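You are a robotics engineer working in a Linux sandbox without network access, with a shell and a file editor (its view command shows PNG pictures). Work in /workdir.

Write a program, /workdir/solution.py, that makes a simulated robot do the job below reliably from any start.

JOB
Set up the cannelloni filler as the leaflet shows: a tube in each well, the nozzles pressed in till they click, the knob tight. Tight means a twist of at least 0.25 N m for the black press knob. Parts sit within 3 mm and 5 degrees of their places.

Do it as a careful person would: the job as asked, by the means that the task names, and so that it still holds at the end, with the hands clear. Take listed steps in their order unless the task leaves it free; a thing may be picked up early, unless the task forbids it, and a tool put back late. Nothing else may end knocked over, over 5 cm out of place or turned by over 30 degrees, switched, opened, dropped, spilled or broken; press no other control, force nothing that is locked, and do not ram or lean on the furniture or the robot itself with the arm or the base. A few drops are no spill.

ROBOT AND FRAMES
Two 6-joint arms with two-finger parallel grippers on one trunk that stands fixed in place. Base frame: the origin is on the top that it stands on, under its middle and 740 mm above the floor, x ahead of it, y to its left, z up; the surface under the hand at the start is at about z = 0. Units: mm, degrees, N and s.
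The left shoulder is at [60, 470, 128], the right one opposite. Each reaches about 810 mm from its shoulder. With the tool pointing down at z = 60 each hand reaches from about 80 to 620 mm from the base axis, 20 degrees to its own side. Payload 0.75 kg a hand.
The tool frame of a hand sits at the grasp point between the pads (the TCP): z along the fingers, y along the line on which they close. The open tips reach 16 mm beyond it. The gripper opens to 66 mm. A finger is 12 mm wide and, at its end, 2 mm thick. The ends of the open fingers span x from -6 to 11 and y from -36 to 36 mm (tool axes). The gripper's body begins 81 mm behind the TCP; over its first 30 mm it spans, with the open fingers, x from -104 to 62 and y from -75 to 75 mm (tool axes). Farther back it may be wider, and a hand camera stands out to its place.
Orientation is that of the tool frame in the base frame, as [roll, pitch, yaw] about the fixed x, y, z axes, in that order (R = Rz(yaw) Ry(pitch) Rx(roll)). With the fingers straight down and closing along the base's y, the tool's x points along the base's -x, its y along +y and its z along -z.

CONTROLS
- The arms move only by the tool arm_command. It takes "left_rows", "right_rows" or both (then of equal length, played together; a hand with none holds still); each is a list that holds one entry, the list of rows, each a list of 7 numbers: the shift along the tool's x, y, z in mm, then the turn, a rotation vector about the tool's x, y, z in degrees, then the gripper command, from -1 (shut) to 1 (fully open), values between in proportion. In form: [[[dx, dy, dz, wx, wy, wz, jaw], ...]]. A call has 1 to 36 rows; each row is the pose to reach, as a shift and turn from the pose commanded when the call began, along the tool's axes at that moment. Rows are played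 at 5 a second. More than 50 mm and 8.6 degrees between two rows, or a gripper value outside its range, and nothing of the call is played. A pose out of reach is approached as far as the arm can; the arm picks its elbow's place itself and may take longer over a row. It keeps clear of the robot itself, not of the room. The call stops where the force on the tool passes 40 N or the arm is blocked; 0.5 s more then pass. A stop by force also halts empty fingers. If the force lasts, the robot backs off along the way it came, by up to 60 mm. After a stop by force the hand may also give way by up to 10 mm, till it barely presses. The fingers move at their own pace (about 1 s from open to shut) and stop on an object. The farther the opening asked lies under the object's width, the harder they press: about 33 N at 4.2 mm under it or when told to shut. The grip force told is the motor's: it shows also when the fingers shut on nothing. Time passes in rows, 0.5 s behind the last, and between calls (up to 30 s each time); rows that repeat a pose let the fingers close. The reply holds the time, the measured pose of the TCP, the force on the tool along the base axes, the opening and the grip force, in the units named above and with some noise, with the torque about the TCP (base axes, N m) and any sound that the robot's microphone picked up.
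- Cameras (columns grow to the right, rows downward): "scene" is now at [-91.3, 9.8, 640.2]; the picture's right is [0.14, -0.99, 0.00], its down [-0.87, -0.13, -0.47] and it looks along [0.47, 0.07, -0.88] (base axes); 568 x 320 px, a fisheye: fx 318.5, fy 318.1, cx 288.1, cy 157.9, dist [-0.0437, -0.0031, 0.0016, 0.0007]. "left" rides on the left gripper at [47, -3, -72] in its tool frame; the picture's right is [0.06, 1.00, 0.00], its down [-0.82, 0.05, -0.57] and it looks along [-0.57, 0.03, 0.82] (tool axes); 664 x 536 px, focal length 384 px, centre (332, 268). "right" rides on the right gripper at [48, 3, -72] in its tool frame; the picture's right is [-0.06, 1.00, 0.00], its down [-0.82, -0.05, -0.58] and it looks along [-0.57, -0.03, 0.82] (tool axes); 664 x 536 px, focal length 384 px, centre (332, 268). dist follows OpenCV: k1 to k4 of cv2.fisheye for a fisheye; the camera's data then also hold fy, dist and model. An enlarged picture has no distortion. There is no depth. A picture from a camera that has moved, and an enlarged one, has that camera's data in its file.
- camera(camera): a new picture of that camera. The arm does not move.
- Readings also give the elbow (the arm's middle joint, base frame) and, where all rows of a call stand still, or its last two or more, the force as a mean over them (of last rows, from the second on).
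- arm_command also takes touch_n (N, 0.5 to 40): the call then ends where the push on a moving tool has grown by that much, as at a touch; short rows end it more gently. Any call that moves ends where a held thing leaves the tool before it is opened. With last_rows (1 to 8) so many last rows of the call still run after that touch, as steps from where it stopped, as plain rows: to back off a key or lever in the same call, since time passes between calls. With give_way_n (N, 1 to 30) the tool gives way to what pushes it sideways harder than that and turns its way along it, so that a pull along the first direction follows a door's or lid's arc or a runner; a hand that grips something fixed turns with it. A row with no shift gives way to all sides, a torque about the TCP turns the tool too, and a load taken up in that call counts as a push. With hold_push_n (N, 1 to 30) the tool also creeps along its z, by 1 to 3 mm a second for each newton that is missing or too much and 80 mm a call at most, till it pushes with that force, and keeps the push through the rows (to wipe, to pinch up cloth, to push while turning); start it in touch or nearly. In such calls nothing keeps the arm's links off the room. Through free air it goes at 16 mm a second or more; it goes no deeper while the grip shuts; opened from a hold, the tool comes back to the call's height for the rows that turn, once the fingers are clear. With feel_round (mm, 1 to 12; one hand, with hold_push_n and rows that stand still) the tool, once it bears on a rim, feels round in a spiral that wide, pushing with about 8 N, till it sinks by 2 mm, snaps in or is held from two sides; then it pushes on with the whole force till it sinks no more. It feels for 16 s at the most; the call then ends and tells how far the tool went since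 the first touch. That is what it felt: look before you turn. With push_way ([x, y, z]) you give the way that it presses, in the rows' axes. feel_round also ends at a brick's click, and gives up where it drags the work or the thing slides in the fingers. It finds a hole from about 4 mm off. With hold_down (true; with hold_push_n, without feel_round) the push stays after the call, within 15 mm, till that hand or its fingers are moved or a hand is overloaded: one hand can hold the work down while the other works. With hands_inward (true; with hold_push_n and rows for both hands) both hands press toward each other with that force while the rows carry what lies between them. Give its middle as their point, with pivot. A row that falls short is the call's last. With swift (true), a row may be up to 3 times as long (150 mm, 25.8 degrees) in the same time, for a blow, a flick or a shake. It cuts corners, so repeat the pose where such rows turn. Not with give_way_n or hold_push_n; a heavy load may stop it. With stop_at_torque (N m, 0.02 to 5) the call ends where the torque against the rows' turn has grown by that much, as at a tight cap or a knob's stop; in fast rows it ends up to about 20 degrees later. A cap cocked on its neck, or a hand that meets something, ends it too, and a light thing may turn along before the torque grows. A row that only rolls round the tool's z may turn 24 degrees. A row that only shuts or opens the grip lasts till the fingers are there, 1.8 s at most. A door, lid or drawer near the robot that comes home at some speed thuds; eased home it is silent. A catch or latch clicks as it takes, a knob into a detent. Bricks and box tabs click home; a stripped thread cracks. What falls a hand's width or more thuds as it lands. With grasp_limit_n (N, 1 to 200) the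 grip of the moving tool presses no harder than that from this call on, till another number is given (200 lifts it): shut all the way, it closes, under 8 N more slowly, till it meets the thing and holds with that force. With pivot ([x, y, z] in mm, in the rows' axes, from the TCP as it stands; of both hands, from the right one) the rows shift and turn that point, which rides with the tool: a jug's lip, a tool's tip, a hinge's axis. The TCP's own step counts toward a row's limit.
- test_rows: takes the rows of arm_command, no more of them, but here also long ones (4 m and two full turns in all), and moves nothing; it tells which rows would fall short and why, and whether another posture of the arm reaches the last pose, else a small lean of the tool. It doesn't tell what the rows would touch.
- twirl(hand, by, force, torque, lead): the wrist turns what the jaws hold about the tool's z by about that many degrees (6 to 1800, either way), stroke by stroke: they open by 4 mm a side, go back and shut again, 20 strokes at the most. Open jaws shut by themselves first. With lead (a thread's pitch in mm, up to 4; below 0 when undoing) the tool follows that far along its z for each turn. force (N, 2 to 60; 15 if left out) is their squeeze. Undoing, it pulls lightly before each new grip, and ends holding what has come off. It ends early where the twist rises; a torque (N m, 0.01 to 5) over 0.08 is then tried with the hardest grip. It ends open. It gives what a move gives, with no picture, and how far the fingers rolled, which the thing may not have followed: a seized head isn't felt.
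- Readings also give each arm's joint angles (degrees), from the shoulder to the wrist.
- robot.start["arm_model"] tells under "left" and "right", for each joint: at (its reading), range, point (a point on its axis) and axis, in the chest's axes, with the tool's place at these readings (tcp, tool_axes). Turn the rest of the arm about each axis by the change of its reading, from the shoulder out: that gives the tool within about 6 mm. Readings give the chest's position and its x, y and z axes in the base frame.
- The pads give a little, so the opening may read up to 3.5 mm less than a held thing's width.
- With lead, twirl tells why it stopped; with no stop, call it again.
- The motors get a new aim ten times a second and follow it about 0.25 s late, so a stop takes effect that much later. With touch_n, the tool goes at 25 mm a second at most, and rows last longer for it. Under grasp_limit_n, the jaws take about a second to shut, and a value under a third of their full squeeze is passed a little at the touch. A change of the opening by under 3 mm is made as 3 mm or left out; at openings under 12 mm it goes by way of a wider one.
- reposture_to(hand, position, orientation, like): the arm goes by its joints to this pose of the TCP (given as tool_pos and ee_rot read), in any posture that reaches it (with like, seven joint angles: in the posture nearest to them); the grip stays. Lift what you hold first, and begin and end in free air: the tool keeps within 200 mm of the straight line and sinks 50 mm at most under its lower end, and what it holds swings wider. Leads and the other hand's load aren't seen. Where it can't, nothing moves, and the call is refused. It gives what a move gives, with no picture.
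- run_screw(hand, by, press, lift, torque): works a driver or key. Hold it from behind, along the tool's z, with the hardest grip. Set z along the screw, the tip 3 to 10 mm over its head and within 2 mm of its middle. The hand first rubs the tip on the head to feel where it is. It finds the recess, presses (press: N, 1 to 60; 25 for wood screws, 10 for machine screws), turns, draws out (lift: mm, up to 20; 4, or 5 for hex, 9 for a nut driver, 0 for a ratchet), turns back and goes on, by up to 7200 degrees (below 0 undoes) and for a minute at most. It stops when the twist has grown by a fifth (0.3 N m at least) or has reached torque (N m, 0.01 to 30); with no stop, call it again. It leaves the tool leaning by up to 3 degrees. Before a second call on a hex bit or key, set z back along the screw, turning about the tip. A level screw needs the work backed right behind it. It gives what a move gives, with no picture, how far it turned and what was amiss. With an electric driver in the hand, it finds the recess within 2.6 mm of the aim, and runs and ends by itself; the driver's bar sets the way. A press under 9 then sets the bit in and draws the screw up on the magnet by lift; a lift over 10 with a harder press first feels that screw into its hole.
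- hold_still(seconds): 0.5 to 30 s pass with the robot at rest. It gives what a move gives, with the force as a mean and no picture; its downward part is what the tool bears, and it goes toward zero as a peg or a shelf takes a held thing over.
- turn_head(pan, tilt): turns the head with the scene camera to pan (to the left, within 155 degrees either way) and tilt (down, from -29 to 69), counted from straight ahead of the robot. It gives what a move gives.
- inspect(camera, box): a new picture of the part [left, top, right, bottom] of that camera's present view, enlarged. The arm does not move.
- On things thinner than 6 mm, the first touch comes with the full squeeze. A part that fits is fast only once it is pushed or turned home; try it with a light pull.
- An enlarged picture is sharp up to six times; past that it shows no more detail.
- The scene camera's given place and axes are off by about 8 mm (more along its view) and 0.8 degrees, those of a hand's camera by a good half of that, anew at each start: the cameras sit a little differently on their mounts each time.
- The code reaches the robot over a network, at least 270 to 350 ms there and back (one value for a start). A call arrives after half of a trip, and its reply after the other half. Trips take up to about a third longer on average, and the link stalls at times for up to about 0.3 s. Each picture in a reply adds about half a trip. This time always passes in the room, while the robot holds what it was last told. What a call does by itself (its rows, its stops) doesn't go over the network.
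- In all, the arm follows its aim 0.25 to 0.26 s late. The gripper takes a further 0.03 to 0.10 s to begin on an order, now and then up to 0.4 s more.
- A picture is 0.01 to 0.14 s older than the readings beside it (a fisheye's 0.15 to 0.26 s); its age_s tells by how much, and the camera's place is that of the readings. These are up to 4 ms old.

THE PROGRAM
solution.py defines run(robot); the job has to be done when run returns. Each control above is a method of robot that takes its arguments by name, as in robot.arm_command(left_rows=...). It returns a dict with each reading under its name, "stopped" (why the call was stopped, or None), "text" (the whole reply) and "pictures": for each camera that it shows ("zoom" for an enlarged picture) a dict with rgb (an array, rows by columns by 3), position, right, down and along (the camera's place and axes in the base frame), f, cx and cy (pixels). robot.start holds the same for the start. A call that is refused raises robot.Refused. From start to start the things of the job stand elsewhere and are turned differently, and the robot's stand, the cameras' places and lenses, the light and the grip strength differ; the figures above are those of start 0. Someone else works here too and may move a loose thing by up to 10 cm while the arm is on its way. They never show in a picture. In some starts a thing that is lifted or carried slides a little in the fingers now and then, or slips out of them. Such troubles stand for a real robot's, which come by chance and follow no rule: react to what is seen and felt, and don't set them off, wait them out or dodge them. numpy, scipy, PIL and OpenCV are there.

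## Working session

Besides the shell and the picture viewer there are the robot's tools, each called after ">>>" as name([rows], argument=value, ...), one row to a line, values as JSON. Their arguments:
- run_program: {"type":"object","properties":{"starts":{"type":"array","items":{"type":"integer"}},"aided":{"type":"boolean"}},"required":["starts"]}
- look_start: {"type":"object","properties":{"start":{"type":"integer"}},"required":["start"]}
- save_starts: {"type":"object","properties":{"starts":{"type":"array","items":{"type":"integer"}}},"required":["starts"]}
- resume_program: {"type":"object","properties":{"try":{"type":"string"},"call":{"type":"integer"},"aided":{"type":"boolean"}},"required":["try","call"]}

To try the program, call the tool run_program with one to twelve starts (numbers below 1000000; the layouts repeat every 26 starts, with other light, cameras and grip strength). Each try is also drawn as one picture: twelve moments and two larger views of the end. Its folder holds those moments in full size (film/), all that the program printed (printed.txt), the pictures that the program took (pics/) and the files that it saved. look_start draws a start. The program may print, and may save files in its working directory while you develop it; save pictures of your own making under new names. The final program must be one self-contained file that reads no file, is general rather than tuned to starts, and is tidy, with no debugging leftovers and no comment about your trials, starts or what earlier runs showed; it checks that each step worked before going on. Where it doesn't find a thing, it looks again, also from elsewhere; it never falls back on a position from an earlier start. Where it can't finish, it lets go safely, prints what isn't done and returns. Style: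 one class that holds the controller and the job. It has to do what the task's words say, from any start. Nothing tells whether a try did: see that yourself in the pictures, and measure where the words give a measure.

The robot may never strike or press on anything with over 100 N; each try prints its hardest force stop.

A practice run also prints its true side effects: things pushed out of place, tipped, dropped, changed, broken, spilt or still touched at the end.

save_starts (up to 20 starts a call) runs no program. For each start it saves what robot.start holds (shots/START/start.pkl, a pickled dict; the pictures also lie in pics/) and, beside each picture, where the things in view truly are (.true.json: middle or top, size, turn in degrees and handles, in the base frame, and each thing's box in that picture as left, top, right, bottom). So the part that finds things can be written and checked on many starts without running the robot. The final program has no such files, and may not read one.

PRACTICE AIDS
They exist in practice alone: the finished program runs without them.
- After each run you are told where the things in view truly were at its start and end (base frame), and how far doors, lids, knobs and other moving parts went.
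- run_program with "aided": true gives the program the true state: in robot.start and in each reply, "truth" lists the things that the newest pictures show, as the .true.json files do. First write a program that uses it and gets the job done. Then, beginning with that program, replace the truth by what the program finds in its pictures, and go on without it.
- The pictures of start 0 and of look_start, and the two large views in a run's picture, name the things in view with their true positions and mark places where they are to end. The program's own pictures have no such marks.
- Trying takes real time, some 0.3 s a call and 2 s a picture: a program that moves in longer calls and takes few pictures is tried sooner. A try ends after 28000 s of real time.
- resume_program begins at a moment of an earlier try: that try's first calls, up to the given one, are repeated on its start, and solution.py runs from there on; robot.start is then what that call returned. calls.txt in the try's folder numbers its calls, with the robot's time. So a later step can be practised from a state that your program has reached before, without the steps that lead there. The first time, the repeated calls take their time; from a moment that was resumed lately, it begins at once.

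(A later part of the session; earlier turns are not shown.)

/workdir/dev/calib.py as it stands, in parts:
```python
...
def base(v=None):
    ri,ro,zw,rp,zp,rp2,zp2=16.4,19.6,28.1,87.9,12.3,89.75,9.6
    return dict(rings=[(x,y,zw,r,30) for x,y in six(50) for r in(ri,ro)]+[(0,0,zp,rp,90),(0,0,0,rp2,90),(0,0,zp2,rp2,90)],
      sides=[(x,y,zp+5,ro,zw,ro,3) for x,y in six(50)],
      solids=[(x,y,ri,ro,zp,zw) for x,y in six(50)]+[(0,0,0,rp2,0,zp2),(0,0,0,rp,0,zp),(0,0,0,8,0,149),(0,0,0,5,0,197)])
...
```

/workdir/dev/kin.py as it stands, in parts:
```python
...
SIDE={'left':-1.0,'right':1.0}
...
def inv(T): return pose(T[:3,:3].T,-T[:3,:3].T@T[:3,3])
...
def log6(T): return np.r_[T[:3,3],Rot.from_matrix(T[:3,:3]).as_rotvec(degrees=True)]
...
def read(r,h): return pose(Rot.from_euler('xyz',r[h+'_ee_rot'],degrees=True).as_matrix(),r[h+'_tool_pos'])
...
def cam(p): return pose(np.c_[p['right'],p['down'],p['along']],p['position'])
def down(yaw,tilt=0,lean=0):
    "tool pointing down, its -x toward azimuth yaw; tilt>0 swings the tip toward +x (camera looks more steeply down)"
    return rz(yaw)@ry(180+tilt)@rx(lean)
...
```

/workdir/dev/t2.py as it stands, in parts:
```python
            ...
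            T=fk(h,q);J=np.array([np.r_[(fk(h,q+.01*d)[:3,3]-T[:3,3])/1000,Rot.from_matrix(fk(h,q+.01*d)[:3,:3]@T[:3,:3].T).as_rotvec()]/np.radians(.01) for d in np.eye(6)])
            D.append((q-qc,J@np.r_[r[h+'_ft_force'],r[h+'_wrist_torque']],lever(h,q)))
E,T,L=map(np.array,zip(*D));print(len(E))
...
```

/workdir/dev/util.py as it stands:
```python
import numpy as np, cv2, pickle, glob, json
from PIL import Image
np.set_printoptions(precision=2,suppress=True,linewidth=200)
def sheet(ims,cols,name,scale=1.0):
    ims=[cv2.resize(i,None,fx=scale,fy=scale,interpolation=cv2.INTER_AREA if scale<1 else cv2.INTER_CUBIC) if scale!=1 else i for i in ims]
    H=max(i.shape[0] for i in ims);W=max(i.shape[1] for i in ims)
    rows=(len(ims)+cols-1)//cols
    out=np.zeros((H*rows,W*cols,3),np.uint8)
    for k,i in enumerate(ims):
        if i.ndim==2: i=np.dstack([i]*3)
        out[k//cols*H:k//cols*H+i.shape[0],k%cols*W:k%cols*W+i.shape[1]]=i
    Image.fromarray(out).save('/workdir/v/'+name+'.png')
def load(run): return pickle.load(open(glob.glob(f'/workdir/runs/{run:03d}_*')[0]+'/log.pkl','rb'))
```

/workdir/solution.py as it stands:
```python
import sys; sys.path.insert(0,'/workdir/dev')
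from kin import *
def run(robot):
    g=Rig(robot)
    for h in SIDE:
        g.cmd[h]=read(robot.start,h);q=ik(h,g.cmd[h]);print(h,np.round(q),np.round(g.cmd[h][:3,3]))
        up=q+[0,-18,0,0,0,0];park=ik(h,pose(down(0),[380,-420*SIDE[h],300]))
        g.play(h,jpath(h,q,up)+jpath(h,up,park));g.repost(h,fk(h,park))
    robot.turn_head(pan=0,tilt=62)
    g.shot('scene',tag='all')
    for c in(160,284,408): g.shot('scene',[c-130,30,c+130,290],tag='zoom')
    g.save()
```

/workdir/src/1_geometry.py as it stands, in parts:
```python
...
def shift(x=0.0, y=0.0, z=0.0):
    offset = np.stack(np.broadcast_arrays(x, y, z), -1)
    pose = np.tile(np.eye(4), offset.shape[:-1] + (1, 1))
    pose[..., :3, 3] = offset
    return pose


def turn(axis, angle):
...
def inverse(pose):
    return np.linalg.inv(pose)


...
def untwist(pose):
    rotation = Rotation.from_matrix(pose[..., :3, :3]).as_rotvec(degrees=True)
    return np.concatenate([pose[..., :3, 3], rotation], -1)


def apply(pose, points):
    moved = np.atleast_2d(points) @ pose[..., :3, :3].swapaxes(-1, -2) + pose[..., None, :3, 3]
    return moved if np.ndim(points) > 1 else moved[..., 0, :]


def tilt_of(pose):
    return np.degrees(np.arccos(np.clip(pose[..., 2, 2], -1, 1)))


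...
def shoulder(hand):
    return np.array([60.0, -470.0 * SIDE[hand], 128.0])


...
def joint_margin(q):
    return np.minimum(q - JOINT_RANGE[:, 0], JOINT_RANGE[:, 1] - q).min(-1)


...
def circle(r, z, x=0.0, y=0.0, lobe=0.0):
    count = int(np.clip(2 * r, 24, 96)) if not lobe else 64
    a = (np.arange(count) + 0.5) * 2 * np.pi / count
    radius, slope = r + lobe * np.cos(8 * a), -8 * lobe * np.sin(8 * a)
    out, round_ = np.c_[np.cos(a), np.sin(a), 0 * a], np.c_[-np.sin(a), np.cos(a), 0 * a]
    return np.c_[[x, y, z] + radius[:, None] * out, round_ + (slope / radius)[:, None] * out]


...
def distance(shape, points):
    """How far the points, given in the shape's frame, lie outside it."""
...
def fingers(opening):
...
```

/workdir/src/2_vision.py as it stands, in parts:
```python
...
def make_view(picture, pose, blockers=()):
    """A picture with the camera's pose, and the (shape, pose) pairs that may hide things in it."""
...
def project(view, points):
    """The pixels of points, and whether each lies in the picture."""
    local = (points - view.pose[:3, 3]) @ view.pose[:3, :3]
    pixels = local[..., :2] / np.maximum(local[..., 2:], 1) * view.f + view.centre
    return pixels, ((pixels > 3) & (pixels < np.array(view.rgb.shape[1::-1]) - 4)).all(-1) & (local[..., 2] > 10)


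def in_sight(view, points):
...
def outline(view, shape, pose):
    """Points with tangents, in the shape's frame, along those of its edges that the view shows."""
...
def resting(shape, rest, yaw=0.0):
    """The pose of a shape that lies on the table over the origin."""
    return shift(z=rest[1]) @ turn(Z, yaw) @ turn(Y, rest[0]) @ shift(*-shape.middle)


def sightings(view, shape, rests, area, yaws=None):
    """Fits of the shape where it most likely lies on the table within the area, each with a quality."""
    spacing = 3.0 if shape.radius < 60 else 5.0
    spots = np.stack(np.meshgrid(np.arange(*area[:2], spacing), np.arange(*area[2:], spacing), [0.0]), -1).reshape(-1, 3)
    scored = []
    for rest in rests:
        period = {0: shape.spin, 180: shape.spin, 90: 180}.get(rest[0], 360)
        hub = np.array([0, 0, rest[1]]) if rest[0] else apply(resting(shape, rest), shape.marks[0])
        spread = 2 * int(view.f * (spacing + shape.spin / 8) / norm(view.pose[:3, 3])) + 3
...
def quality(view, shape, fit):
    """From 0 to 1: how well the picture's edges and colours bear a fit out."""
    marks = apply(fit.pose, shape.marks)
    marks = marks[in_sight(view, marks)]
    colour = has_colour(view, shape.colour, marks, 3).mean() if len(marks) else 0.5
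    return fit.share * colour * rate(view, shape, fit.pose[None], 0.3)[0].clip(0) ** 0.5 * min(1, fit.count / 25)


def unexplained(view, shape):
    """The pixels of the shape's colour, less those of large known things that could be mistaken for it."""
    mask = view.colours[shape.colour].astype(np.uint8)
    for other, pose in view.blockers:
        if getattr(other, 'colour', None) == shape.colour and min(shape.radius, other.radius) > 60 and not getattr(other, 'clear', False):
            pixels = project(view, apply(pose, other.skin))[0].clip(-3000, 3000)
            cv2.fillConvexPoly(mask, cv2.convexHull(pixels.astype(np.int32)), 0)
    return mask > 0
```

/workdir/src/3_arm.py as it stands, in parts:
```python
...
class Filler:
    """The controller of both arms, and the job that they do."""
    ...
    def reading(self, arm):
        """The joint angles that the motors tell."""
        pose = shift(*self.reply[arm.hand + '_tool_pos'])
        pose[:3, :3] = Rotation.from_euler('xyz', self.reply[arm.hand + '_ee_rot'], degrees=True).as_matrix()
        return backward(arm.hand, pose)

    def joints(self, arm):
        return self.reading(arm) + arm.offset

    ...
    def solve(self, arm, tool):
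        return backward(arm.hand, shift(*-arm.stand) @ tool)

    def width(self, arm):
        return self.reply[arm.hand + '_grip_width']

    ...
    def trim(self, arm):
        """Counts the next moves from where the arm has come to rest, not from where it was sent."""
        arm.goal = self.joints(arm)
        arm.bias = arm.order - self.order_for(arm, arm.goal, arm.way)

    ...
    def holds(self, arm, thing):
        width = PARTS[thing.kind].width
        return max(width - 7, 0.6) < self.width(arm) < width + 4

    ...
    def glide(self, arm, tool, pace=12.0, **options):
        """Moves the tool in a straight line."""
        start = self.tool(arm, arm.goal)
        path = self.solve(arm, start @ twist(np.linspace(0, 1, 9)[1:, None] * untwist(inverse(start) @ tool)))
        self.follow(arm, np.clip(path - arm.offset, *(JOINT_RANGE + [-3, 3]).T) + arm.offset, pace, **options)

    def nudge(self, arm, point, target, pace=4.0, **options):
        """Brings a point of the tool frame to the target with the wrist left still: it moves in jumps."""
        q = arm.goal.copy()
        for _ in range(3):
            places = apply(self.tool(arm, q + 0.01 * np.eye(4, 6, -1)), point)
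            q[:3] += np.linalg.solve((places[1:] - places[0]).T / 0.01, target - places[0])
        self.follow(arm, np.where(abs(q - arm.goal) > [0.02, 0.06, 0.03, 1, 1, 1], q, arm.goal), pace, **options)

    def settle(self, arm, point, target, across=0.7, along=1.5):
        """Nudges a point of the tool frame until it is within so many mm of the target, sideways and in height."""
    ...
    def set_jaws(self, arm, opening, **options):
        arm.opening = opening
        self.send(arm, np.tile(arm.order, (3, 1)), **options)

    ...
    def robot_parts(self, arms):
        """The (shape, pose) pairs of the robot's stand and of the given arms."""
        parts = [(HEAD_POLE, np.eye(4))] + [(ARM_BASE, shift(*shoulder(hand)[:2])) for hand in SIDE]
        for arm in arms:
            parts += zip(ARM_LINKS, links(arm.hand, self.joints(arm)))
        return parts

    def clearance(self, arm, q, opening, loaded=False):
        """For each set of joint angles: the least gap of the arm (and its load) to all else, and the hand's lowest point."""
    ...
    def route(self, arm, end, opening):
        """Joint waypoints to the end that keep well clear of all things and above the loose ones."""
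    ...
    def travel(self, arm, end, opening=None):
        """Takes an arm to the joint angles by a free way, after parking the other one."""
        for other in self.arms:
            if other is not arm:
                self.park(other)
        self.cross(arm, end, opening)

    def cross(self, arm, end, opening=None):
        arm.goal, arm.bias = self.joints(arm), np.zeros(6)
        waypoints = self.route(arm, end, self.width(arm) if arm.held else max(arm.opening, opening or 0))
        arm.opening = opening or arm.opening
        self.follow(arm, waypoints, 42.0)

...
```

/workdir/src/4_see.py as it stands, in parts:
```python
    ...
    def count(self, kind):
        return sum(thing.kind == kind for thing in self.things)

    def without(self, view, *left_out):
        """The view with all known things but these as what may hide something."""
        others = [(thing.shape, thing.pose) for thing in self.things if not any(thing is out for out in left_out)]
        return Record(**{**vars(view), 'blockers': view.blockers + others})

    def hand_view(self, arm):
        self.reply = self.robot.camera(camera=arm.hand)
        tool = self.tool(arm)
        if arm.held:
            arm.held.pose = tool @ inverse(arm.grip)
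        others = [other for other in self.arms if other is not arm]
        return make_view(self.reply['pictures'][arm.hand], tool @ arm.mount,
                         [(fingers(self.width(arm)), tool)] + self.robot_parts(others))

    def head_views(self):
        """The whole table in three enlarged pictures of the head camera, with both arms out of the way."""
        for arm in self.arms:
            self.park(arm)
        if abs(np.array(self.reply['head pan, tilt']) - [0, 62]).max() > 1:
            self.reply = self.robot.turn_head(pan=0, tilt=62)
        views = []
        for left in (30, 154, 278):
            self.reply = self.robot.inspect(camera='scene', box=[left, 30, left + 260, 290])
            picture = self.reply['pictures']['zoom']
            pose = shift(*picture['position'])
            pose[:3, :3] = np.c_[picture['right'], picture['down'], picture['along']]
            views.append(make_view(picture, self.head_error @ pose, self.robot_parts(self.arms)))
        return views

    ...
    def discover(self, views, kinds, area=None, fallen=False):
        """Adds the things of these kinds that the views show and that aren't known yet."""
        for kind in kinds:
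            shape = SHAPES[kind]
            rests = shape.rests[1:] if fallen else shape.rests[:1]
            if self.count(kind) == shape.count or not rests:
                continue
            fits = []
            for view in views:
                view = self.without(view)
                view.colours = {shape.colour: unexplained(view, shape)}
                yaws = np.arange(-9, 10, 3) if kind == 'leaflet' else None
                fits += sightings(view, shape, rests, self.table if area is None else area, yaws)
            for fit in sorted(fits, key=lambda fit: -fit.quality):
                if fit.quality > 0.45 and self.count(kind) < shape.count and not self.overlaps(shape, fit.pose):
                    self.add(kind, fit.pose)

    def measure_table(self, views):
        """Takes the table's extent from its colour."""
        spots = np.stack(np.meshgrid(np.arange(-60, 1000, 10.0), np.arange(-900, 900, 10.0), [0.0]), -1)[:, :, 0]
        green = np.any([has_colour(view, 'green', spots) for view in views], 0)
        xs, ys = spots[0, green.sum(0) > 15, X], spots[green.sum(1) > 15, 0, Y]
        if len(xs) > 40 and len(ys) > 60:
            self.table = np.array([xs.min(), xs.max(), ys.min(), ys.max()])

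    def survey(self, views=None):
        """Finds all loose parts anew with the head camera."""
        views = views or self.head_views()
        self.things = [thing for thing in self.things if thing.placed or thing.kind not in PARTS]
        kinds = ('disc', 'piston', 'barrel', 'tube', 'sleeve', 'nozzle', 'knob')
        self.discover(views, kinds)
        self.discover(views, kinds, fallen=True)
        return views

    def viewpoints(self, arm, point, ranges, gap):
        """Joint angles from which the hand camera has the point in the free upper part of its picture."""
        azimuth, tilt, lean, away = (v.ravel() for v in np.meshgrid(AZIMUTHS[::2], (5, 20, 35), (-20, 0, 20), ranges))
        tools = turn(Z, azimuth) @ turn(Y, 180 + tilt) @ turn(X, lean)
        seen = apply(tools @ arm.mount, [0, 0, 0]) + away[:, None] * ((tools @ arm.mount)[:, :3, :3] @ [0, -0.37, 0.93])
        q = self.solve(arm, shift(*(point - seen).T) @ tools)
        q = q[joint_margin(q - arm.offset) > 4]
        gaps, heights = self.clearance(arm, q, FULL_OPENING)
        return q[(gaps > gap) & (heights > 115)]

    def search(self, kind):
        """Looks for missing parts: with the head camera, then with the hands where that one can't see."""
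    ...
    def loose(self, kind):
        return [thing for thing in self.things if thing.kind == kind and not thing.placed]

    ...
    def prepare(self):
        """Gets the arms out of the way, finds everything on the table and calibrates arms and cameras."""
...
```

```bash
cd /workdir/src; python - <<'E'
s=open('4_see.py').read()
s=s.replace("if fit.quality > 0.45 and self.count(kind)","if fit.quality > convincing(shape) and self.count(kind)")
i=s.index('    def survey(');j=s.index('    def viewpoints')
s=s[:i]+'''    def refit(self, view, thing, spread):
        """Fits a thing that lies on the table, about spread mm from where it is thought to be."""
        view = self.without(view, thing)
        fit = locate(view, thing.shape, thing.pose, shift(*apply(thing.pose, thing.shape.middle)),
                     [spread, spread, 1.0, 0.4, 0.4, 2 * spread], blur=spread / 3, tries=1200)
        fit.quality = quality(view, thing.shape, fit)
        return fit

    def shown(self, view, thing):
        """The share of a thing that the view should show."""
        return in_sight(self.without(view, thing), apply(thing.pose, thing.shape.marks)).mean()

    def survey(self, views=None):
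        """Forgets the loose parts that are no longer where they were, and finds all that the head camera shows."""
        views = views or self.head_views()
        for thing in [thing for kind in STEPS for thing in self.loose(kind)]:
            telling = [view for view in views if self.shown(view, thing) > 0.6]
            fits = (self.refit(view, thing, 3) for view in telling)
            if telling and not any(fit.quality > convincing(thing.shape) and norm(fit.change[:2]) < 10 for fit in fits):
                self.forget(thing)
        kinds = ('disc', 'piston', 'barrel', 'tube', 'sleeve', 'nozzle', 'knob')
        self.discover(views, kinds)
        self.discover(views, kinds, fallen=True)
        return views

    def forget(self, thing):
        self.things = [other for other in self.things if other is not thing]

'''+s[j:]
open('4_see.py','w').write(s)
s=open('2_vision.py').read()
s=s.replace('''def unexplained(''','''def convincing(shape):
    """The quality that a fit needs; nothing else on the table is red."""
    return 0.33 if shape.colour == 'red' else 0.45


def unexplained(''')
open('2_vision.py','w').write(s)
E
cat > 5_job.py <<'E'

    # ---- Planning how to take a part and where to put it.

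    def slots(self, kind):
        """The thing that the kind of part is fitted to, and the free places in its frame."""
        seat = PARTS[kind].seat
        if kind in ('tube', 'sleeve', 'disc', 'knob', 'piston'):
            anchor = self.base
        else:
            anchor = next(thing for thing in self.things if thing.kind == 'disc')
            seat -= PARTS['disc'].seat
        places = [shift(x, y, seat) for x, y in (six(WELL_CIRCLE) if SHAPES[kind].count == 6 else [(0, 0)])]
        taken = [thing.pose[:2, 3] for thing in self.things if thing.kind == kind and thing.placed]
        return anchor, [place for place in places if all(norm((anchor.pose @ place)[:2, 3] - spot) > 20 for spot in taken)]

    def grips(self, kind, tilts):
        """Poses of the tool in the part's frame, by lean and by azimuth, and a cost for each lean."""
        part = PARTS[kind]
        sides = (1, -1) if part.aside else (1,)
        leans = [shift(0, side * part.aside, part.height) @ turn(Y, 180 + tilt) @ shift(*-PAD) for tilt in tilts for side in sides]
        return turn(Z, AZIMUTHS) @ np.array(leans)[:, None], np.repeat(0.3 * np.arange(len(tilts)), len(sides))[:, None]

    def effort(self, arm, stages, opening):
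        """A cost for going through the stages, each an array of tool poses: infinite where the arm can't."""
        q = self.solve(arm, np.array(stages))
        margin = joint_margin(q - arm.offset).min(0)
        room = np.where(margin > 0, 30.0, -1)
        for stage in q:
            free = room > 2
            if free.any():
                room[free] = np.minimum(room[free], self.clearance(arm, stage[free], opening)[0])
        return np.where(room > 2, 10 / room.clip(2, 12) + 6 / (margin.clip(0) + 3), np.inf)

    def pick_effort(self, arm, kind, tools):
        part = PARTS[kind]
        stages = [tools @ shift(z=-back) for back in (0, STANDOFF / 2, STANDOFF)] + [shift(z=25) @ tools]
        return self.effort(arm, stages, part.width + part.slack) + 6 * abs(tools[..., Z, Y])

    def place_effort(self, arm, kind, tools):
        part = PARTS[kind]
        heights = np.linspace(0, self.hover(kind), 2 + int(self.hover(kind) / 35))
        stages = [shift(z=height) @ tools for height in heights] + [tools @ shift(z=-30)]
        return self.effort(arm, stages, part.width + 9)

    def hover(self, kind):
        """How high over its seat a part is held for the last look."""
        return ROD_TOP + 10 - PARTS[kind].seat if kind == 'barrel' else PARTS[kind].entry + 14 - PARTS[kind].seat

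    def stances(self, kind, pose):
        """The poses that a part may be taken to have: some can go in with either end up."""
        if kind in ('tube', 'sleeve', 'barrel') and tilt_of(pose) > 45:
            middle = shift(*SHAPES[kind].middle)
            return [pose, pose @ middle @ turn(Y, 180) @ inverse(middle)]
        return [pose]

    def placements(self, kind):
        """For each arm and free place: the cost of each grip for putting the part there."""
        anchor, slots = self.slots(kind)
        grips, penalty = self.grips(kind, PARTS[kind].tilts)
        options = []
        for slot in slots:
            for arm in self.arms:
                cost = self.place_effort(arm, kind, self.seated(arm, kind, anchor.pose @ slot) @ grips) + penalty
                period = 6 if kind == 'disc' else 1
                cost = np.tile(cost.reshape(len(cost), -1, period).min(1), len(AZIMUTHS) // period)
                options.append(Record(arm=arm, slot=slot, cost=cost))
        for option in options:
            ease = sum(np.isfinite(other.cost).any(1).sum() for other in options if other.slot is option.slot)
            option.cost = option.cost + 0.5 * ease
        return options

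    def seated(self, arm, kind, pose):
        return pose

    def direct_plans(self, kind, pose, placements):
        """The ways to take a part at the pose straight to a place, each the best of its sort."""
        grips = self.grips(kind, PARTS[kind].tilts)[0]
        plans = []
        for stance in self.stances(kind, pose):
            for arm in self.arms:
                wanted = [option for option in placements if option.arm is arm and np.isfinite(option.cost).any()]
                picks = self.pick_effort(arm, kind, stance @ grips) if wanted else None
                for option in wanted:
                    cost = picks + option.cost
                    best = np.unravel_index(cost.argmin(), cost.shape)
                    if np.isfinite(cost[best]):
                        plans.append(Record(cost=cost[best], arm=arm, stance=stance, grip=grips[best], slot=option.slot, spot=None))
        return plans

    def free_spots(self, kind, thing):
        """Poses in which the part could be laid on the table, the roomiest within both arms' reach first."""
        shape = SHAPES[kind]
        spots = np.stack(np.meshgrid(np.arange(110, 480, 30.0), np.arange(-390, 400, 30.0), [5.0]), -1).reshape(-1, 3)
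        others = [(other.shape, other.pose) for other in self.things if other is not thing] + self.robot_parts([])
        room = np.min([distance(other, apply(inverse(pose), spots)) for other, pose in others], 0) - norm(shape.skin[:, :2], axis=1).max()
        merit = room.clip(None, 70) - 0.15 * np.max([norm(spots - shoulder(hand), axis=1) for hand in SIDE], 0)
        chosen = []
        for i in np.argsort(-merit):
            if room[i] > 25 and all(norm(spots[i] - spots[j]) > 55 for j in chosen):
                chosen.append(i)
        yaws = np.arange(0, 360, 45) if shape.rests[0][0] else [0]
        return [shift(*spots[i, :2]) @ resting(shape, shape.rests[0], yaw) for i in chosen[:14] for yaw in yaws]

    def relay_plan(self, thing, placements):
        """A way to lay the part where, and so that, it can then be taken straight to a place."""
        kind, home = thing.kind, thing.pose
        grips, penalty = self.grips(kind, RELAY_TILTS if tilt_of(home) > 45 else PARTS[kind].tilts + (20, 0))
        picks = [(arm, stance, self.pick_effort(arm, kind, stance @ grips) + penalty / 3)
                 for arm in self.arms for stance in self.stances(kind, home)]
        picks = [pick for pick in picks if np.isfinite(pick[2]).any()]
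        plans = []
        for spot in self.free_spots(kind, thing) if picks else []:
            thing.pose = spot
            onward = min((plan.cost for plan in self.direct_plans(kind, spot, placements)), default=np.inf)
            for arm, stance, cost in picks if np.isfinite(onward) else []:
                cost = cost + self.pick_effort(arm, kind, spot @ grips).min(1, keepdims=True) + onward
                best = np.unravel_index(cost.argmin(), cost.shape)
                if np.isfinite(cost[best]):
                    plans.append(Record(cost=cost[best], arm=arm, stance=stance, grip=grips[best], slot=None, spot=spot, thing=thing))
            if len(plans) >= 6:
                break
        thing.pose = home
        return min(plans, key=lambda plan: plan.cost, default=None)

    def plan(self, kind):
        placements = self.placements(kind)
        plans = []
        for thing in self.loose(kind):
            for plan in self.direct_plans(kind, thing.pose, placements):
                plan.thing = thing
                plans.append(plan)
        plans = plans or [plan for plan in (self.relay_plan(thing, placements) for thing in self.loose(kind)) if plan]
        return min(plans, key=lambda plan: plan.cost, default=None)

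    # ---- Taking a part.

    def look_round(self, arm, thing):
        """Measures a part and its neighbours from close by."""
        view = self.hand_view(arm)
        middle = apply(thing.pose, thing.shape.middle)
        fit = self.refit(view, thing, 5)
        if fit.quality < convincing(thing.shape) + 0.05:
            self.forget(thing)
            area = (middle[:2, None] + [-110, 110]).ravel()
            self.discover([view], [thing.kind], area)
            raise RuntimeError('the %s is not where it was' % thing.kind)
        thing.pose = fit.pose
        for other in [other for kind in STEPS for other in self.loose(kind) if other is not thing]:
            if norm(other.pose[:3, 3] - middle) < 160 + other.shape.radius and self.shown(view, other) > 0.7:
                fit = self.refit(view, other, 4)
                if fit.quality > convincing(other.shape) + 0.1:
                    other.pose = fit.pose

    def pick(self, plan):
        arm, thing, part = plan.arm, plan.thing, PARTS[plan.thing.kind]
        self.travel(arm, self.solve(arm, plan.stance @ plan.grip @ shift(z=-STANDOFF)), part.width + part.slack)
        believed = thing.pose
        self.look_round(arm, thing)
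        stance = thing.pose @ inverse(believed) @ plan.stance
        if tilt_of(stance) < 45 and thing.kind != 'disc':
            stance = stance @ turn(Z, -untwist(inverse(plan.stance) @ stance)[5])
        spins = np.array([0, -4, 4, -8, 8, -14, 14, -20, 20] if thing.kind != 'disc' else [0, -3, 3])
        grips = turn(Z, spins) @ plan.grip
        cost = self.pick_effort(arm, thing.kind, stance @ grips) + 0.03 * abs(spins)
        if not np.isfinite(cost.min()):
            return False
        grip = grips[cost.argmin()]
        tool = stance @ grip
        self.trim(arm)
        if norm(apply(inverse(tool) @ self.tool(arm), PAD)[:2] - PAD[:2]) > 25:
            self.cross(arm, self.solve(arm, tool @ shift(z=-STANDOFF)))
        self.glide(arm, tool @ shift(z=-26))
        self.trim(arm)
        self.glide(arm, tool, 8.0)
        if norm(apply(self.tool(arm), PAD) - apply(tool, PAD)) > 7:
            raise RuntimeError('something is in the way of the fingers')
        self.settle(arm, PAD, apply(tool, PAD), 0.9, 1.3)
        self.set_jaws(arm, 0.0, grasp_limit_n=part.force)
        if not self.holds(arm, thing):
            raise RuntimeError('the fingers missed the %s' % thing.kind)
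        arm.held, arm.grip = thing, inverse(stance) @ self.tool(arm)
        arm.grip = arm.grip @ shift(y=apply(inverse(arm.grip), apply(grip, PAD))[Y])
        self.glide(arm, shift(z=25) @ self.tool(arm, arm.goal), 8.0)
        return True

    # ---- Putting a part down.

    def measure_grip(self, arm, view):
        """Finds how the held part sits in the fingers."""
        thing, tool = arm.held, self.tool(arm)
        fit = locate(self.without(view, thing), thing.shape, thing.pose, tool @ shift(*PAD), [2.5, 0.7, 2.5, 1.5, 5, 1.5], blur=1.2)
        if fit.share < 0.55:
            fit = locate(self.without(view, thing), thing.shape, thing.pose, tool @ shift(*PAD), [6, 1, 7, 4, 14, 4], blur=2.0, tries=6000)
        if fit.share > 0.5:
            thing.pose, arm.grip = fit.pose, inverse(fit.pose) @ tool
        return fit.share > 0.5

    def measure_anchor(self, view, anchor):
        """The pose of a part of the filler as this arm in this posture sees it."""
        sigma = [0.8, 0.8, 0.6, 0.15, 0.15, 0.2 if anchor is self.base else 1.5]
        fit = refine(self.without(view, anchor), anchor.shape, anchor.pose, anchor.pose, sigma)
        return fit.pose if fit.share > 0.6 and fit.count > 40 else anchor.pose

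    def put(self, arm, slot):
        """Fits the held part into its place."""
        thing = arm.held
        kind, part = thing.kind, PARTS[thing.kind]
        anchor, hover = self.slots(kind)[0], self.hover(kind)
        spins = turn(Z, np.arange(0, 360, 60 if kind == 'disc' else 5.0))
        slot = self.best_spin(arm, anchor.pose, slot @ spins)
        self.travel(arm, self.solve(arm, shift(z=hover) @ anchor.pose @ slot @ arm.grip))
        for attempt in range(5):
            view = self.hand_view(arm)
            self.measure_grip(arm, view)
            seat = self.measure_anchor(view, anchor) @ slot
            foot = inverse(arm.grip)[:3, 3]
            gate = shift(z=part.entry - part.seat + 4) @ seat
            self.trim(arm)
            self.glide(arm, gate @ arm.grip, 10.0)
            self.settle(arm, foot, gate[:3, 3])
            if self.insert(arm, seat):
                break
            self.glide(arm, shift(z=hover) @ seat @ arm.grip, 10.0)
        else:
            raise RuntimeError('the %s does not go in' % kind)
        self.let_go(arm)
        thing.placed = True
        self.check(arm, thing, seat)

    def best_spin(self, arm, frame, places):
        cost = self.place_effort(arm, arm.held.kind, frame @ places @ arm.grip)
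        if not np.isfinite(cost.min()):
            raise RuntimeError('the %s cannot be put in as it is held' % arm.held.kind)
        return places[cost.argmin()]

    def insert(self, arm, seat):
        """Lowers the held part from the gate to its seat, and tells whether it got there."""
        thing, part = arm.held, PARTS[arm.held.kind]
        foot, depth = inverse(arm.grip)[:3, 3], part.entry - part.seat
        heights = [max(depth - 7, 0)] if depth > 30 else [depth - 6]
        heights += list(np.linspace(heights[0], -1, 2 + int(heights[0] / 25))[1:])
        for k, height in enumerate(heights):
            if k == 0 or depth < 30:
                self.nudge(arm, foot, seat[:3, 3] + [0, 0, height])
            else:
                self.glide(arm, shift(z=height) @ seat @ arm.grip, 6.0)
            if apply(self.tool(arm), foot)[Z] - seat[Z, 3] > max(height, 0) + 3.5 and thing.kind != 'nozzle':
                return False
        if thing.kind == 'nozzle':
            return self.press(arm, seat)
        self.measure_grip(arm, self.hand_view(arm))
        return thing.pose[Z, 3] - seat[Z, 3] < 5

    def press(self, arm, seat):
        foot = inverse(arm.grip)[:3, 3]
        for depth in range(3, 22, 3):
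            self.nudge(arm, foot, seat[:3, 3] - [0, 0, depth])
            if 'click' in self.reply['text']:
                break
        self.nudge(arm, foot, seat[:3, 3])
        return True

    def let_go(self, arm, back=STANDOFF):
        thing = arm.held
        thing.pose, arm.held = self.tool(arm) @ inverse(arm.grip), None
        self.set_jaws(arm, PARTS[thing.kind].width + 9)
        self.glide(arm, self.tool(arm, arm.goal) @ shift(z=-back), 10.0)

    def check(self, arm, thing, seat):
        view = self.without(self.hand_view(arm), thing)
        fit = locate(view, thing.shape, seat, seat, [1.5, 1.5, 2.5, 1, 1, 2], blur=1.2)
        thing.pose = fit.pose
        if fit.share < 0.5 or norm(fit.change[:2]) > 4 or abs(fit.change[Z]) > 4:
            raise RuntimeError('the %s is not in its place' % thing.kind)

    def lay(self, arm, spot):
        """Sets the held part down on the table."""
        thing = arm.held
        places = spot @ turn(Z, AZIMUTHS)
        spot = places[self.pick_effort(arm, thing.kind, places @ arm.grip).argmin()]
        self.travel(arm, self.solve(arm, shift(z=25) @ spot @ arm.grip))
        self.measure_grip(arm, self.hand_view(arm))
        middle = apply(inverse(arm.grip), thing.shape.middle)
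        self.trim(arm)
        self.glide(arm, shift(z=8) @ spot @ arm.grip, 8.0)
        self.settle(arm, middle, apply(shift(z=8) @ spot, thing.shape.middle), 4.0, 1.5)
        self.nudge(arm, middle, apply(shift(z=-0.5) @ spot, thing.shape.middle))
        self.let_go(arm)
        middle = apply(thing.pose, thing.shape.middle)
        thing.pose = shift(*(middle - apply(spot, thing.shape.middle))[:2]) @ resting(thing.shape, thing.shape.rests[0], 0)
        thing.pose = shift(*(middle - apply(spot, thing.shape.middle))[:2]) @ spot

    # ---- The steps.

    def remaining(self, kind):
        return SHAPES[kind].count - sum(thing.kind == kind and thing.placed for thing in self.things)

    def advance(self, kind):
        """Brings one part to its place, or to where it can be taken better."""
        if not self.loose(kind):
            self.search(kind)
        plan = self.plan(kind)
        if not plan:
            raise RuntimeError('no way to take a %s' % kind)
        if self.pick(plan):
            if plan.slot is None:
                self.lay(plan.arm, plan.spot)
            else:
                self.put(plan.arm, plan.slot)

    def work(self):
        self.prepare()
        self.assemble()

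    def assemble(self):
        for kind in STEPS:
            while self.remaining(kind):
                self.advance(kind)


def run(robot):
    Filler(robot).work()
E
cat > /workdir/dev/tail.py <<'E'


# ======== DEV ONLY
import os, pickle, time, traceback, re
np.set_printoptions(precision=1, suppress=True, linewidth=200)
DEV = Record(calls=0, n=0, log=None, truth={}, ctx='')
def say(*a):
    DEV.log.write('%3d %s\n' % (DEV.calls, ' '.join(str(x) for x in a))); DEV.log.flush()
class Proxy:
    def __init__(s, robot): s.r = robot; s.start = robot.start; s.Refused = robot.Refused; s.tape = open('tape.pkl', 'wb'); pickle.dump(robot.start, s.tape)
    def __getattr__(s, name):
        def call(**kw):
            r = getattr(s.r, name)(**kw); DEV.calls += 1
            pickle.dump((DEV.calls, name, kw, r), s.tape); s.tape.flush()
            extra = [l for l in r['text'].split('\n') if not re.match(r'(time|left_|right_|chest|head pan)', l)]
            if extra or r['stopped']: say('  TEXT', name, r['stopped'], ' | '.join(extra)[:600])
            if r.get('truth'): DEV.truth = r['truth']
            return r
        return call
def name_of(shape): return next((k for k in SHAPES if SHAPES[k] is shape), 'fingers')
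def overlay(view, shape, fit, guess, tag):
    im = (255 * (view.rgb / 255.) ** .75).astype(np.uint8)
    for pose, c, r in ((guess, (255, 255, 0), 0), (fit.pose, (255, 0, 255), 1)):
        for u in project(view, apply(pose, outline(view, shape, pose)[:, :3]))[0]: cv2.circle(im, tuple(int(x) for x in u.round()), r, c, -1)
    DEV.n += 1; label = '%03d_%d_%s_%s' % (DEV.calls, DEV.n, tag, name_of(shape))
    cv2.putText(im, '%s %.2f %d' % (label, fit.share, fit.count), (4, im.shape[0] - 8), 0, .6, (255, 255, 0), 2)
    cv2.imwrite('ov/%s.jpg' % label, im[..., ::-1])
    say('  fit', tag, name_of(shape), 'share %.2f n %d' % (fit.share, fit.count), fit.change)
def _wrap_fit(f):
    def g(view, shape, guess, *a, **k):
        fit = f(view, shape, guess, *a, **k); who = traceback.extract_stack()[-2].name
        if who not in ('<genexpr>', 'sightings', 'locate') and not (who == 'refit' and view.rgb.shape[0] == 568): overlay(view, shape, fit, guess, who)
        return fit
    return g
locate, refine = _wrap_fit(locate), _wrap_fit(refine)
class Dev(Filler):
    def send(self, arm, orders, **o):
        before = arm.order
        try: super().send(arm, orders, **o)
        finally:
            h = arm.hand; who = [f.name for f in traceback.extract_stack()[-6:-1] if f.name not in ('follow', 'send', '_')][-2:]
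            say('/'.join(who), h[0], len(orders), 'pad', apply(self.tool(arm), PAD), 'err', apply(self.tool(arm), PAD) - apply(self.tool(arm, arm.goal), PAD), 'dq', np.array2string(self.joints(arm) - arm.goal, precision=2),
                'F', np.array(self.reply[h + '_ft_force']), 'w', self.width(arm), self.reply[h + '_finger_force'])
            pickle.dump(dict(call=DEV.calls, hand=h, who=who, before=before, order=arm.order, read=self.reading(arm), way=arm.way, held=arm.held and arm.held.kind,
                             wrench=self.reply[h + '_ft_force'] + self.reply[h + '_wrist_torque']), DEV.servo); DEV.servo.flush()
    def calibrate(self):
        super().calibrate(); say('  calib', self.base.pose[:2, 3], *['%s %s %s' % (a.offset, a.stand, untwist(inverse(CAMERA_MOUNT[a.hand]) @ a.mount)) for a in self.arms])
    def plan(self, kind):
        t = time.process_time(); p = super().plan(kind)
        say('PLAN', kind, '%.1fs' % (time.process_time() - t), p and (p.arm.hand, p.thing.pose[:3, 3], 'tilt %.0f' % (180 - tilt_of(p.grip)), 'cost %.1f' % p.cost, 'slot' if p.slot is not None else 'RELAY', (p.slot if p.slot is not None else p.spot)[:3, 3]))
        return p
    def survey(self, views=None):
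        v = super().survey(views); say('SURVEY', *['%s%s' % (t.kind[:3], apply(t.pose, t.shape.middle).round().astype(int)) for t in self.things if not t.placed]); return v
    def advance(self, kind):
        d = dict(vars(self)); d.pop('robot'); d.pop('reply')
        things = [t.shape for t in self.things]
        for t in self.things: t.shape = None
        pickle.dump(d, open('ck/%d.pkl' % DEV.calls, 'wb'))
        for t, s in zip(self.things, things): t.shape = s
        say('ADVANCE', kind, 'cpu %.0f' % time.process_time(), 'wall %.0f' % (time.time() - DEV.t0))
        super().advance(kind)
def run(robot):
    os.makedirs('ov', exist_ok=True); os.makedirs('ck', exist_ok=True); DEV.log = open('log.txt', 'w'); DEV.servo = open('servo.pkl', 'wb'); DEV.t0 = time.time()
    job = Dev(Proxy(robot))
    try:
        if RESUME:
            vars(job).update(pickle.load(open('/workdir/runs/%s/ck/%d.pkl' % RESUME, 'rb'))); DEV.calls = RESUME[1]
            for t in job.things: t.shape = SHAPES[t.kind]
            job.prepare = lambda: None
        job.work()
    except Exception:
        say(traceback.format_exc()); print('FAILED at call', DEV.calls, traceback.format_exc().split('\n')[-2])
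    print('placed', sum(t.placed for t in job.things), 'cpu %.0f wall %.0f' % (time.process_time(), time.time() - DEV.t0))
E
cat > /workdir/dev/build.sh <<'E'
#!/bin/bash
# build.sh final | dev [run_dir call] ; EXTRA = python appended in dev builds
cd /workdir; cat src/[1-9]_*.py > solution.py
if [ "$1" = dev ]; then cat dev/tail.py >> solution.py
  if [ -n "$2" ]; then echo "RESUME = ('$2', $3)" >> solution.py; else echo "RESUME = None" >> solution.py; fi
  echo "$EXTRA" >> solution.py
fi
python -c "import ast;ast.parse(open('/workdir/solution.py').read())" && wc -l solution.py
E
chmod +x /workdir/dev/build.sh; /workdir/dev/build.sh dev
cat > /workdir/dev/replay.py <<'E'
"replay.py run_dir [upto]: runs the current dev build against the recorded replies, in /tmp/replay"
import sys,pickle,os,shutil
def tape(run):
    f=open('/workdir/runs/%s/tape.pkl'%run,'rb')
    try:
        while True: yield pickle.load(f)
    except EOFError: return
if __name__=='__main__':
    T=tape(sys.argv[1])
    class R:
        start=next(T);Refused=type('Refused',(Exception,),{})
        def __getattr__(s,name):
            def call(**kw):
                n,nm,k,r=next(T)
                if nm!=name or (len(sys.argv)>2 and n>int(sys.argv[2])): print('diverged/ended at',n,nm,name);sys.stdout.flush();os._exit(0)
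                return r
            return call
    shutil.rmtree('/tmp/replay',ignore_errors=True);os.makedirs('/tmp/replay');os.chdir('/tmp/replay');sys.path.insert(0,'/workdir')
    import solution;solution.run(R())
E
cd /workdir/dev; cat > t.py <<'E'
from util import *
import time,sys
exec(''.join(open(f).read() for f in sorted(glob.glob('/workdir/src/[1-9]_*.py'))))
def campose(p):
    T=np.eye(4);T[:3]=np.c_[p['right'],p['down'],p['along'],p['position']];return T
for s in map(int,sys.argv[1:]):
    L=pickle.load(open(f'/workdir/runs/009_start{s}/log.pkl','rb'));E=[e for e in L if e['kind']=='shot' and e['tag']=='zoom']
    F=Filler(Record(start=E[0]['r']))
    V=[make_view(e['pic'],campose(e['pic']),F.robot_parts(F.arms)) for e in E]
    F.measure_table(V);F.discover(V,('base','leaflet','block'));F.survey(V);F.base=F.things[0];print(s,F.base.pose[:2,3],[len(F.viewpoints(a,apply(F.base.pose,[0,0,20]),(230,300),28)) for a in F.arms])
    for k in STEPS:
        out=[];t=time.time()
        while F.loose(k):
            p=F.plan(k)
            if not p: out.append('NONE%s'%F.loose(k)[0].pose[:2,3].round());F.forget(F.loose(k)[0]);continue
            a=p.arm;th=p.thing;out.append('%s%s%.0f(%.0f)'%('RELAY-' if p.slot is None else '',a.hand[0],180-tilt_of(p.grip),p.cost))
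            try:
                F.route(a,F.solve(a,p.stance@p.grip@shift(z=-45)),44)
                g=a.goal;a.goal=F.solve(a,shift(z=25)@p.stance@p.grip);a.held=th;a.grip=p.grip
                if p.slot is not None:
                    an=F.slots(k)[0];sl=F.best_spin(a,an.pose,p.slot@turn(Z,np.arange(0,360,60 if k=='disc' else 5.)));F.route(a,F.solve(a,shift(z=F.hover(k))@an.pose@sl@a.grip),28)
            except RuntimeError as e: out.append('['+str(e)+']')
            a.held=None;a.goal=F.joints(a)
            if p.slot is None: th.pose=p.spot
            else: th.pose=F.slots(k)[0].pose@p.slot;th.placed=True
        print('  ',k,'%.1fs'%(time.time()-t),*out)
        if k=='disc' and F.remaining(k): break
E
python t.py 0 10
```

```text
1376 solution.py
0 [339.23   7.44] [106, 98]
   tube 4.3s l30(8) r30(8) l30(9) r45(7) l30(9) l30(10)
   sleeve 0.7s l45(7)
   disc 0.2s l30(7)
   nozzle 4.2s r33(8) r33(8) l39(9) r45(11) r52(12) RELAY-r90(12) l33(8)
   barrel 0.3s r10(12)
   piston 1.1s r25(6)
   knob 0.0s NONE[ 438. -363.]
10 [324.83 -92.53] [68, 160]
   tube 4.6s r30(6) r30(7) l30(9) l30(9) l30(9) l30(9)
   sleeve 0.3s r45(7)
   disc 0.2s l30(6)
   nozzle 3.6s l33(7) r33(9) r45(9) r33(9) r45(12) RELAY-r77(12) l33(9)
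   barrel 0.3s r10(8)
   piston 0.3s r25(5)
   knob 0.0s NONE[ 518. -454.]
```

>>> run_program(starts=[0,10], aided=true)

```text
start 0: the program ran to its end; ended at 11 s after 6 calls; force stops 0; side effects: none; picture: runs/010_start0/film.png
truly, at the start (base frame, mm): cannelloni tube middle [188.0, 134.0, 45.0], turned 156.0 degrees; cannelloni tube middle [390.0, 163.0, 45.0], turned -98.0 degrees; cannelloni tube middle [125.0, 296.0, 45.0], turned -52.0 degrees; cannelloni tube middle [295.0, 418.0, 45.0], turned -144.0 degrees; cannelloni tube middle [296.0, 527.0, 45.0], turned 85.0 degrees; cannelloni tube middle [188.0, 242.0, 45.0], turned 108.0 degrees; black spacer sleeve middle [163.0, -34.0, 48.0], turned 61.0 degrees; white nozzle disc middle [412.0, 295.0, 15.0], turned -95.0 degrees; clear barrel middle [286.0, -401.0, 28.0], turned 29.0 degrees; blue piston middle [435.0, -215.0, 20.0], turned -89.0 degrees; red nozzle middle [108.0, -78.0, 10.0], turned 87.0 degrees; red nozzle middle [486.0, -81.0, 10.0], turned -120.0 degrees; red nozzle middle [483.0, -431.0, 10.0], turned 107.0 degrees; red nozzle middle [554.0, -361.0, 10.0], turned -42.0 degrees; red nozzle middle [303.0, -271.0, 10.0], turned -156.0 degrees; red nozzle middle [181.0, -185.0, 10.0], turned -56.0 degrees
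truly, at the end (base frame, mm): cannelloni tube middle [188.0, 134.0, 45.0], turned 156.0 degrees; cannelloni tube middle [390.0, 163.0, 45.0], turned -98.0 degrees; cannelloni tube middle [125.0, 296.0, 45.0], turned -52.0 degrees; cannelloni tube middle [295.0, 418.0, 45.0], turned -144.0 degrees; cannelloni tube middle [296.0, 527.0, 45.0], turned 85.0 degrees; cannelloni tube middle [188.0, 242.0, 45.0], turned 108.0 degrees; black spacer sleeve middle [163.0, -34.0, 48.0], turned 61.0 degrees; white nozzle disc middle [412.0, 295.0, 15.0], turned -95.0 degrees; clear barrel middle [286.0, -401.0, 28.0], turned 29.0 degrees; blue piston middle [435.0, -215.0, 20.0], turned -89.0 degrees; red nozzle middle [108.0, -78.0, 10.0], turned 87.0 degrees; red nozzle middle [486.0, -81.0, 10.0], turned -120.0 degrees; red nozzle middle [483.0, -431.0, 10.0], turned 107.0 degrees; red nozzle middle [554.0, -361.0, 10.0], turned -42.0 degrees; red nozzle middle [303.0, -271.0, 10.0], turned -156.0 degrees; red nozzle middle [181.0, -185.0, 10.0], turned -56.0 degrees
FAILED at call 6 KeyError: 'left_tool_pos'
placed 0 cpu 0 wall 8

start 10: the program ran to its end; ended at 10 s after 6 calls; force stops 0; side effects: none; picture: runs/010_start10/film.png
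truly, at the start (base frame, mm): cannelloni tube middle [250.0, 121.0, 45.0], turned 70.0 degrees; cannelloni tube middle [408.0, 51.0, 45.0], turned -21.0 degrees; cannelloni tube middle [387.0, 353.0, 45.0], turned 83.0 degrees; cannelloni tube middle [258.0, 182.0, 45.0], turned 24.0 degrees; cannelloni tube middle [449.0, -20.0, 45.0], turned 12.0 degrees; cannelloni tube middle [110.0, 86.0, 45.0], turned 10.0 degrees; black spacer sleeve middle [167.0, -179.0, 48.0], turned 132.0 degrees; white nozzle disc middle [416.0, 210.0, 15.0], turned 15.0 degrees; clear barrel middle [236.0, -539.0, 28.0], turned 89.0 degrees; blue piston middle [446.0, -273.0, 20.0], turned -96.0 degrees; red nozzle middle [301.0, -409.0, 10.0], turned -47.0 degrees; red nozzle middle [271.0, 33.0, 10.0], turned -9.0 degrees; red nozzle middle [16.0, -249.0, 10.0], turned -111.0 degrees; red nozzle middle [147.0, -251.0, 10.0], turned 140.0 degrees; red nozzle middle [334.0, -254.0, 10.0], turned 114.0 degrees; red nozzle middle [112.0, -128.0, 10.0], turned 171.0 degrees
truly, at the end (base frame, mm): cannelloni tube middle [250.0, 121.0, 45.0], turned 70.0 degrees; cannelloni tube middle [408.0, 51.0, 45.0], turned -21.0 degrees; cannelloni tube middle [387.0, 353.0, 45.0], turned 83.0 degrees; cannelloni tube middle [258.0, 182.0, 45.0], turned 24.0 degrees; cannelloni tube middle [449.0, -20.0, 45.0], turned 12.0 degrees; cannelloni tube middle [110.0, 86.0, 45.0], turned 10.0 degrees; black spacer sleeve middle [167.0, -179.0, 48.0], turned 132.0 degrees; white nozzle disc middle [416.0, 210.0, 15.0], turned 15.0 degrees; clear barrel middle [236.0, -539.0, 28.0], turned 89.0 degrees; blue piston middle [446.0, -273.0, 20.0], turned -96.0 degrees; red nozzle middle [301.0, -409.0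, 10.0], turned -47.0 degrees; red nozzle middle [271.0, 33.0, 10.0], turned -9.0 degrees; red nozzle middle [16.0, -249.0, 10.0], turned -111.0 degrees; red nozzle middle [147.0, -251.0, 10.0], turned 140.0 degrees; red nozzle middle [334.0, -254.0, 10.0], turned 114.0 degrees; red nozzle middle [112.0, -128.0, 10.0], turned 171.0 degrees
FAILED at call 6 KeyError: 'left_tool_pos'
placed 0 cpu 0 wall 8
```

```bash
cd /workdir/runs; ls -d 01*; head -c 9000 010_start0/log.txt
```

```text
010_start0
010_start10
  1   TEXT arm_command None left joints allow a turn about the tool's z of: [180.0, -160.0]
  1 work/prepare l 13 pad [380.1 417.8 286.3] err [ 1.1 -1.3 -1.6] dq [ 0.15  0.46 -0.2   0.07  0.14  0.26] F [ 6.9 -1.   2.5] w 66.0 0.0
  3   TEXT arm_command None right joints allow a turn about the tool's z of: [160.0, -180.0]
  3 work/prepare r 11 pad [ 380.  -419.5  288.3] err [ 1.  -0.4  0.4] dq [ 0.07  0.44 -0.58 -0.26  0.47 -0.09] F [0.3 0.  1.3] w 66.0 0.1
  6   TEXT inspect None 1.43 times; it has an f, cx and cy of its own
  6 Traceback (most recent call last):
  File "solution.py", line 1371, in run
    job.work()
    ~~~~~~~~^^
  File "solution.py", line 1291, in work
    self.prepare()
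    ~~~~~~~~~~~~^^
  File "solution.py", line 960, in prepare
    views = self.head_views()
  File "solution.py", line 778, in head_views
    views.append(make_view(picture, self.head_error @ pose, self.robot_parts(self.arms)))
                                                            ~~~~~~~~~~~~~~~~^^^^^^^^^^^
  File "solution.py", line 660, in robot_parts
    parts += zip(ARM_LINKS, links(arm.hand, self.joints(arm)))
                                            ~~~~~~~~~~~^^^^^
  File "solution.py", line 553, in joints
    return self.reading(arm) + arm.offset
           ~~~~~~~~~~~~^^^^^
  File "solution.py", line 548, in reading
    pose = shift(*self.reply[arm.hand + '_tool_pos'])
                  ~~~~~~~~~~^^^^^^^^^^^^^^^^^^^^^^^^
KeyError: 'left_tool_pos'
```

```bash
cd /workdir/dev; cat > t2.py <<'E'
from geo import *
from replay import tape
T=list(tape('010_start0'));print(T[-1][3].keys());print({k:v for k,v in T[0]['pictures']['left'].items() if k!='rgb'})
L=load(5);k=0
for a,b in zip(L,L[1:]):
    if b['kind']=='shot' and a['kind']=='move' and b['h']=='left' and k<6:
        k+=1;print(log6(inv(read(a['r'],'left'))@cam(b['pic'])))
E
python t2.py; wc -l ../src/*
```

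```text
dict_keys(['stopped', 'text', '1.43 times; it has an f, cx and cy of its own', 'truth', 'pictures'])
{'position': array([289.4, 102. , 288.2]), 'right': array([-0.05,  1.  ,  0.01]), 'down': array([0.82, 0.04, 0.57]), 'along': array([ 0.57,  0.04, -0.82]), 'f': 384.1, 'cx': 332.0, 'cy': 268.0, 'age_s': 0.069}
[ 47.25  -2.14 -70.86 -27.9  -26.44  83.56]
[ 47.37  -2.22 -70.46 -28.   -26.52  83.56]
[ 47.12  -2.4  -70.26 -28.27 -26.39  83.57]
[ 47.11  -2.46 -70.58 -28.22 -26.41  83.59]
[ 47.01  -2.35 -70.65 -28.08 -26.55  83.57]
[ 47.25  -2.41 -70.25 -27.98 -26.56  83.51]
  295 ../src/1_geometry.py
  204 ../src/2_vision.py
  242 ../src/3_arm.py
  238 ../src/4_see.py
  322 ../src/5_job.py
 1301 total
```

```bash
cd /workdir/src; python - <<'E'
s=open('4_see.py').read()
s=s.replace("""        self.reply = self.robot.camera(camera=arm.hand)
""","""        picture = self.robot.camera(camera=arm.hand)['pictures'][arm.hand]
""").replace("""make_view(self.reply['pictures'][arm.hand], tool @ arm.mount,
                         [(fingers""","""make_view(picture, tool @ arm.mount, [(fingers""")
s=s.replace("""            self.reply = self.robot.inspect(camera='scene', box=[left, 30, left + 260, 290])
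            picture = self.reply['pictures']['zoom']
""","""            picture = self.robot.inspect(camera='scene', box=[left, 30, left + 260, 290])['pictures']['zoom']
""")
open('4_see.py','w').write(s)
s=open('../dev/tail.py').read()
s=s.replace("r'(time|left_|right_|chest|head pan)'","r'(time|left_|right_|chest|head pan|.* joints allow|.* times; it has)'")
open('../dev/tail.py','w').write(s)
E
../dev/build.sh dev
```

```text
1374 solution.py
```

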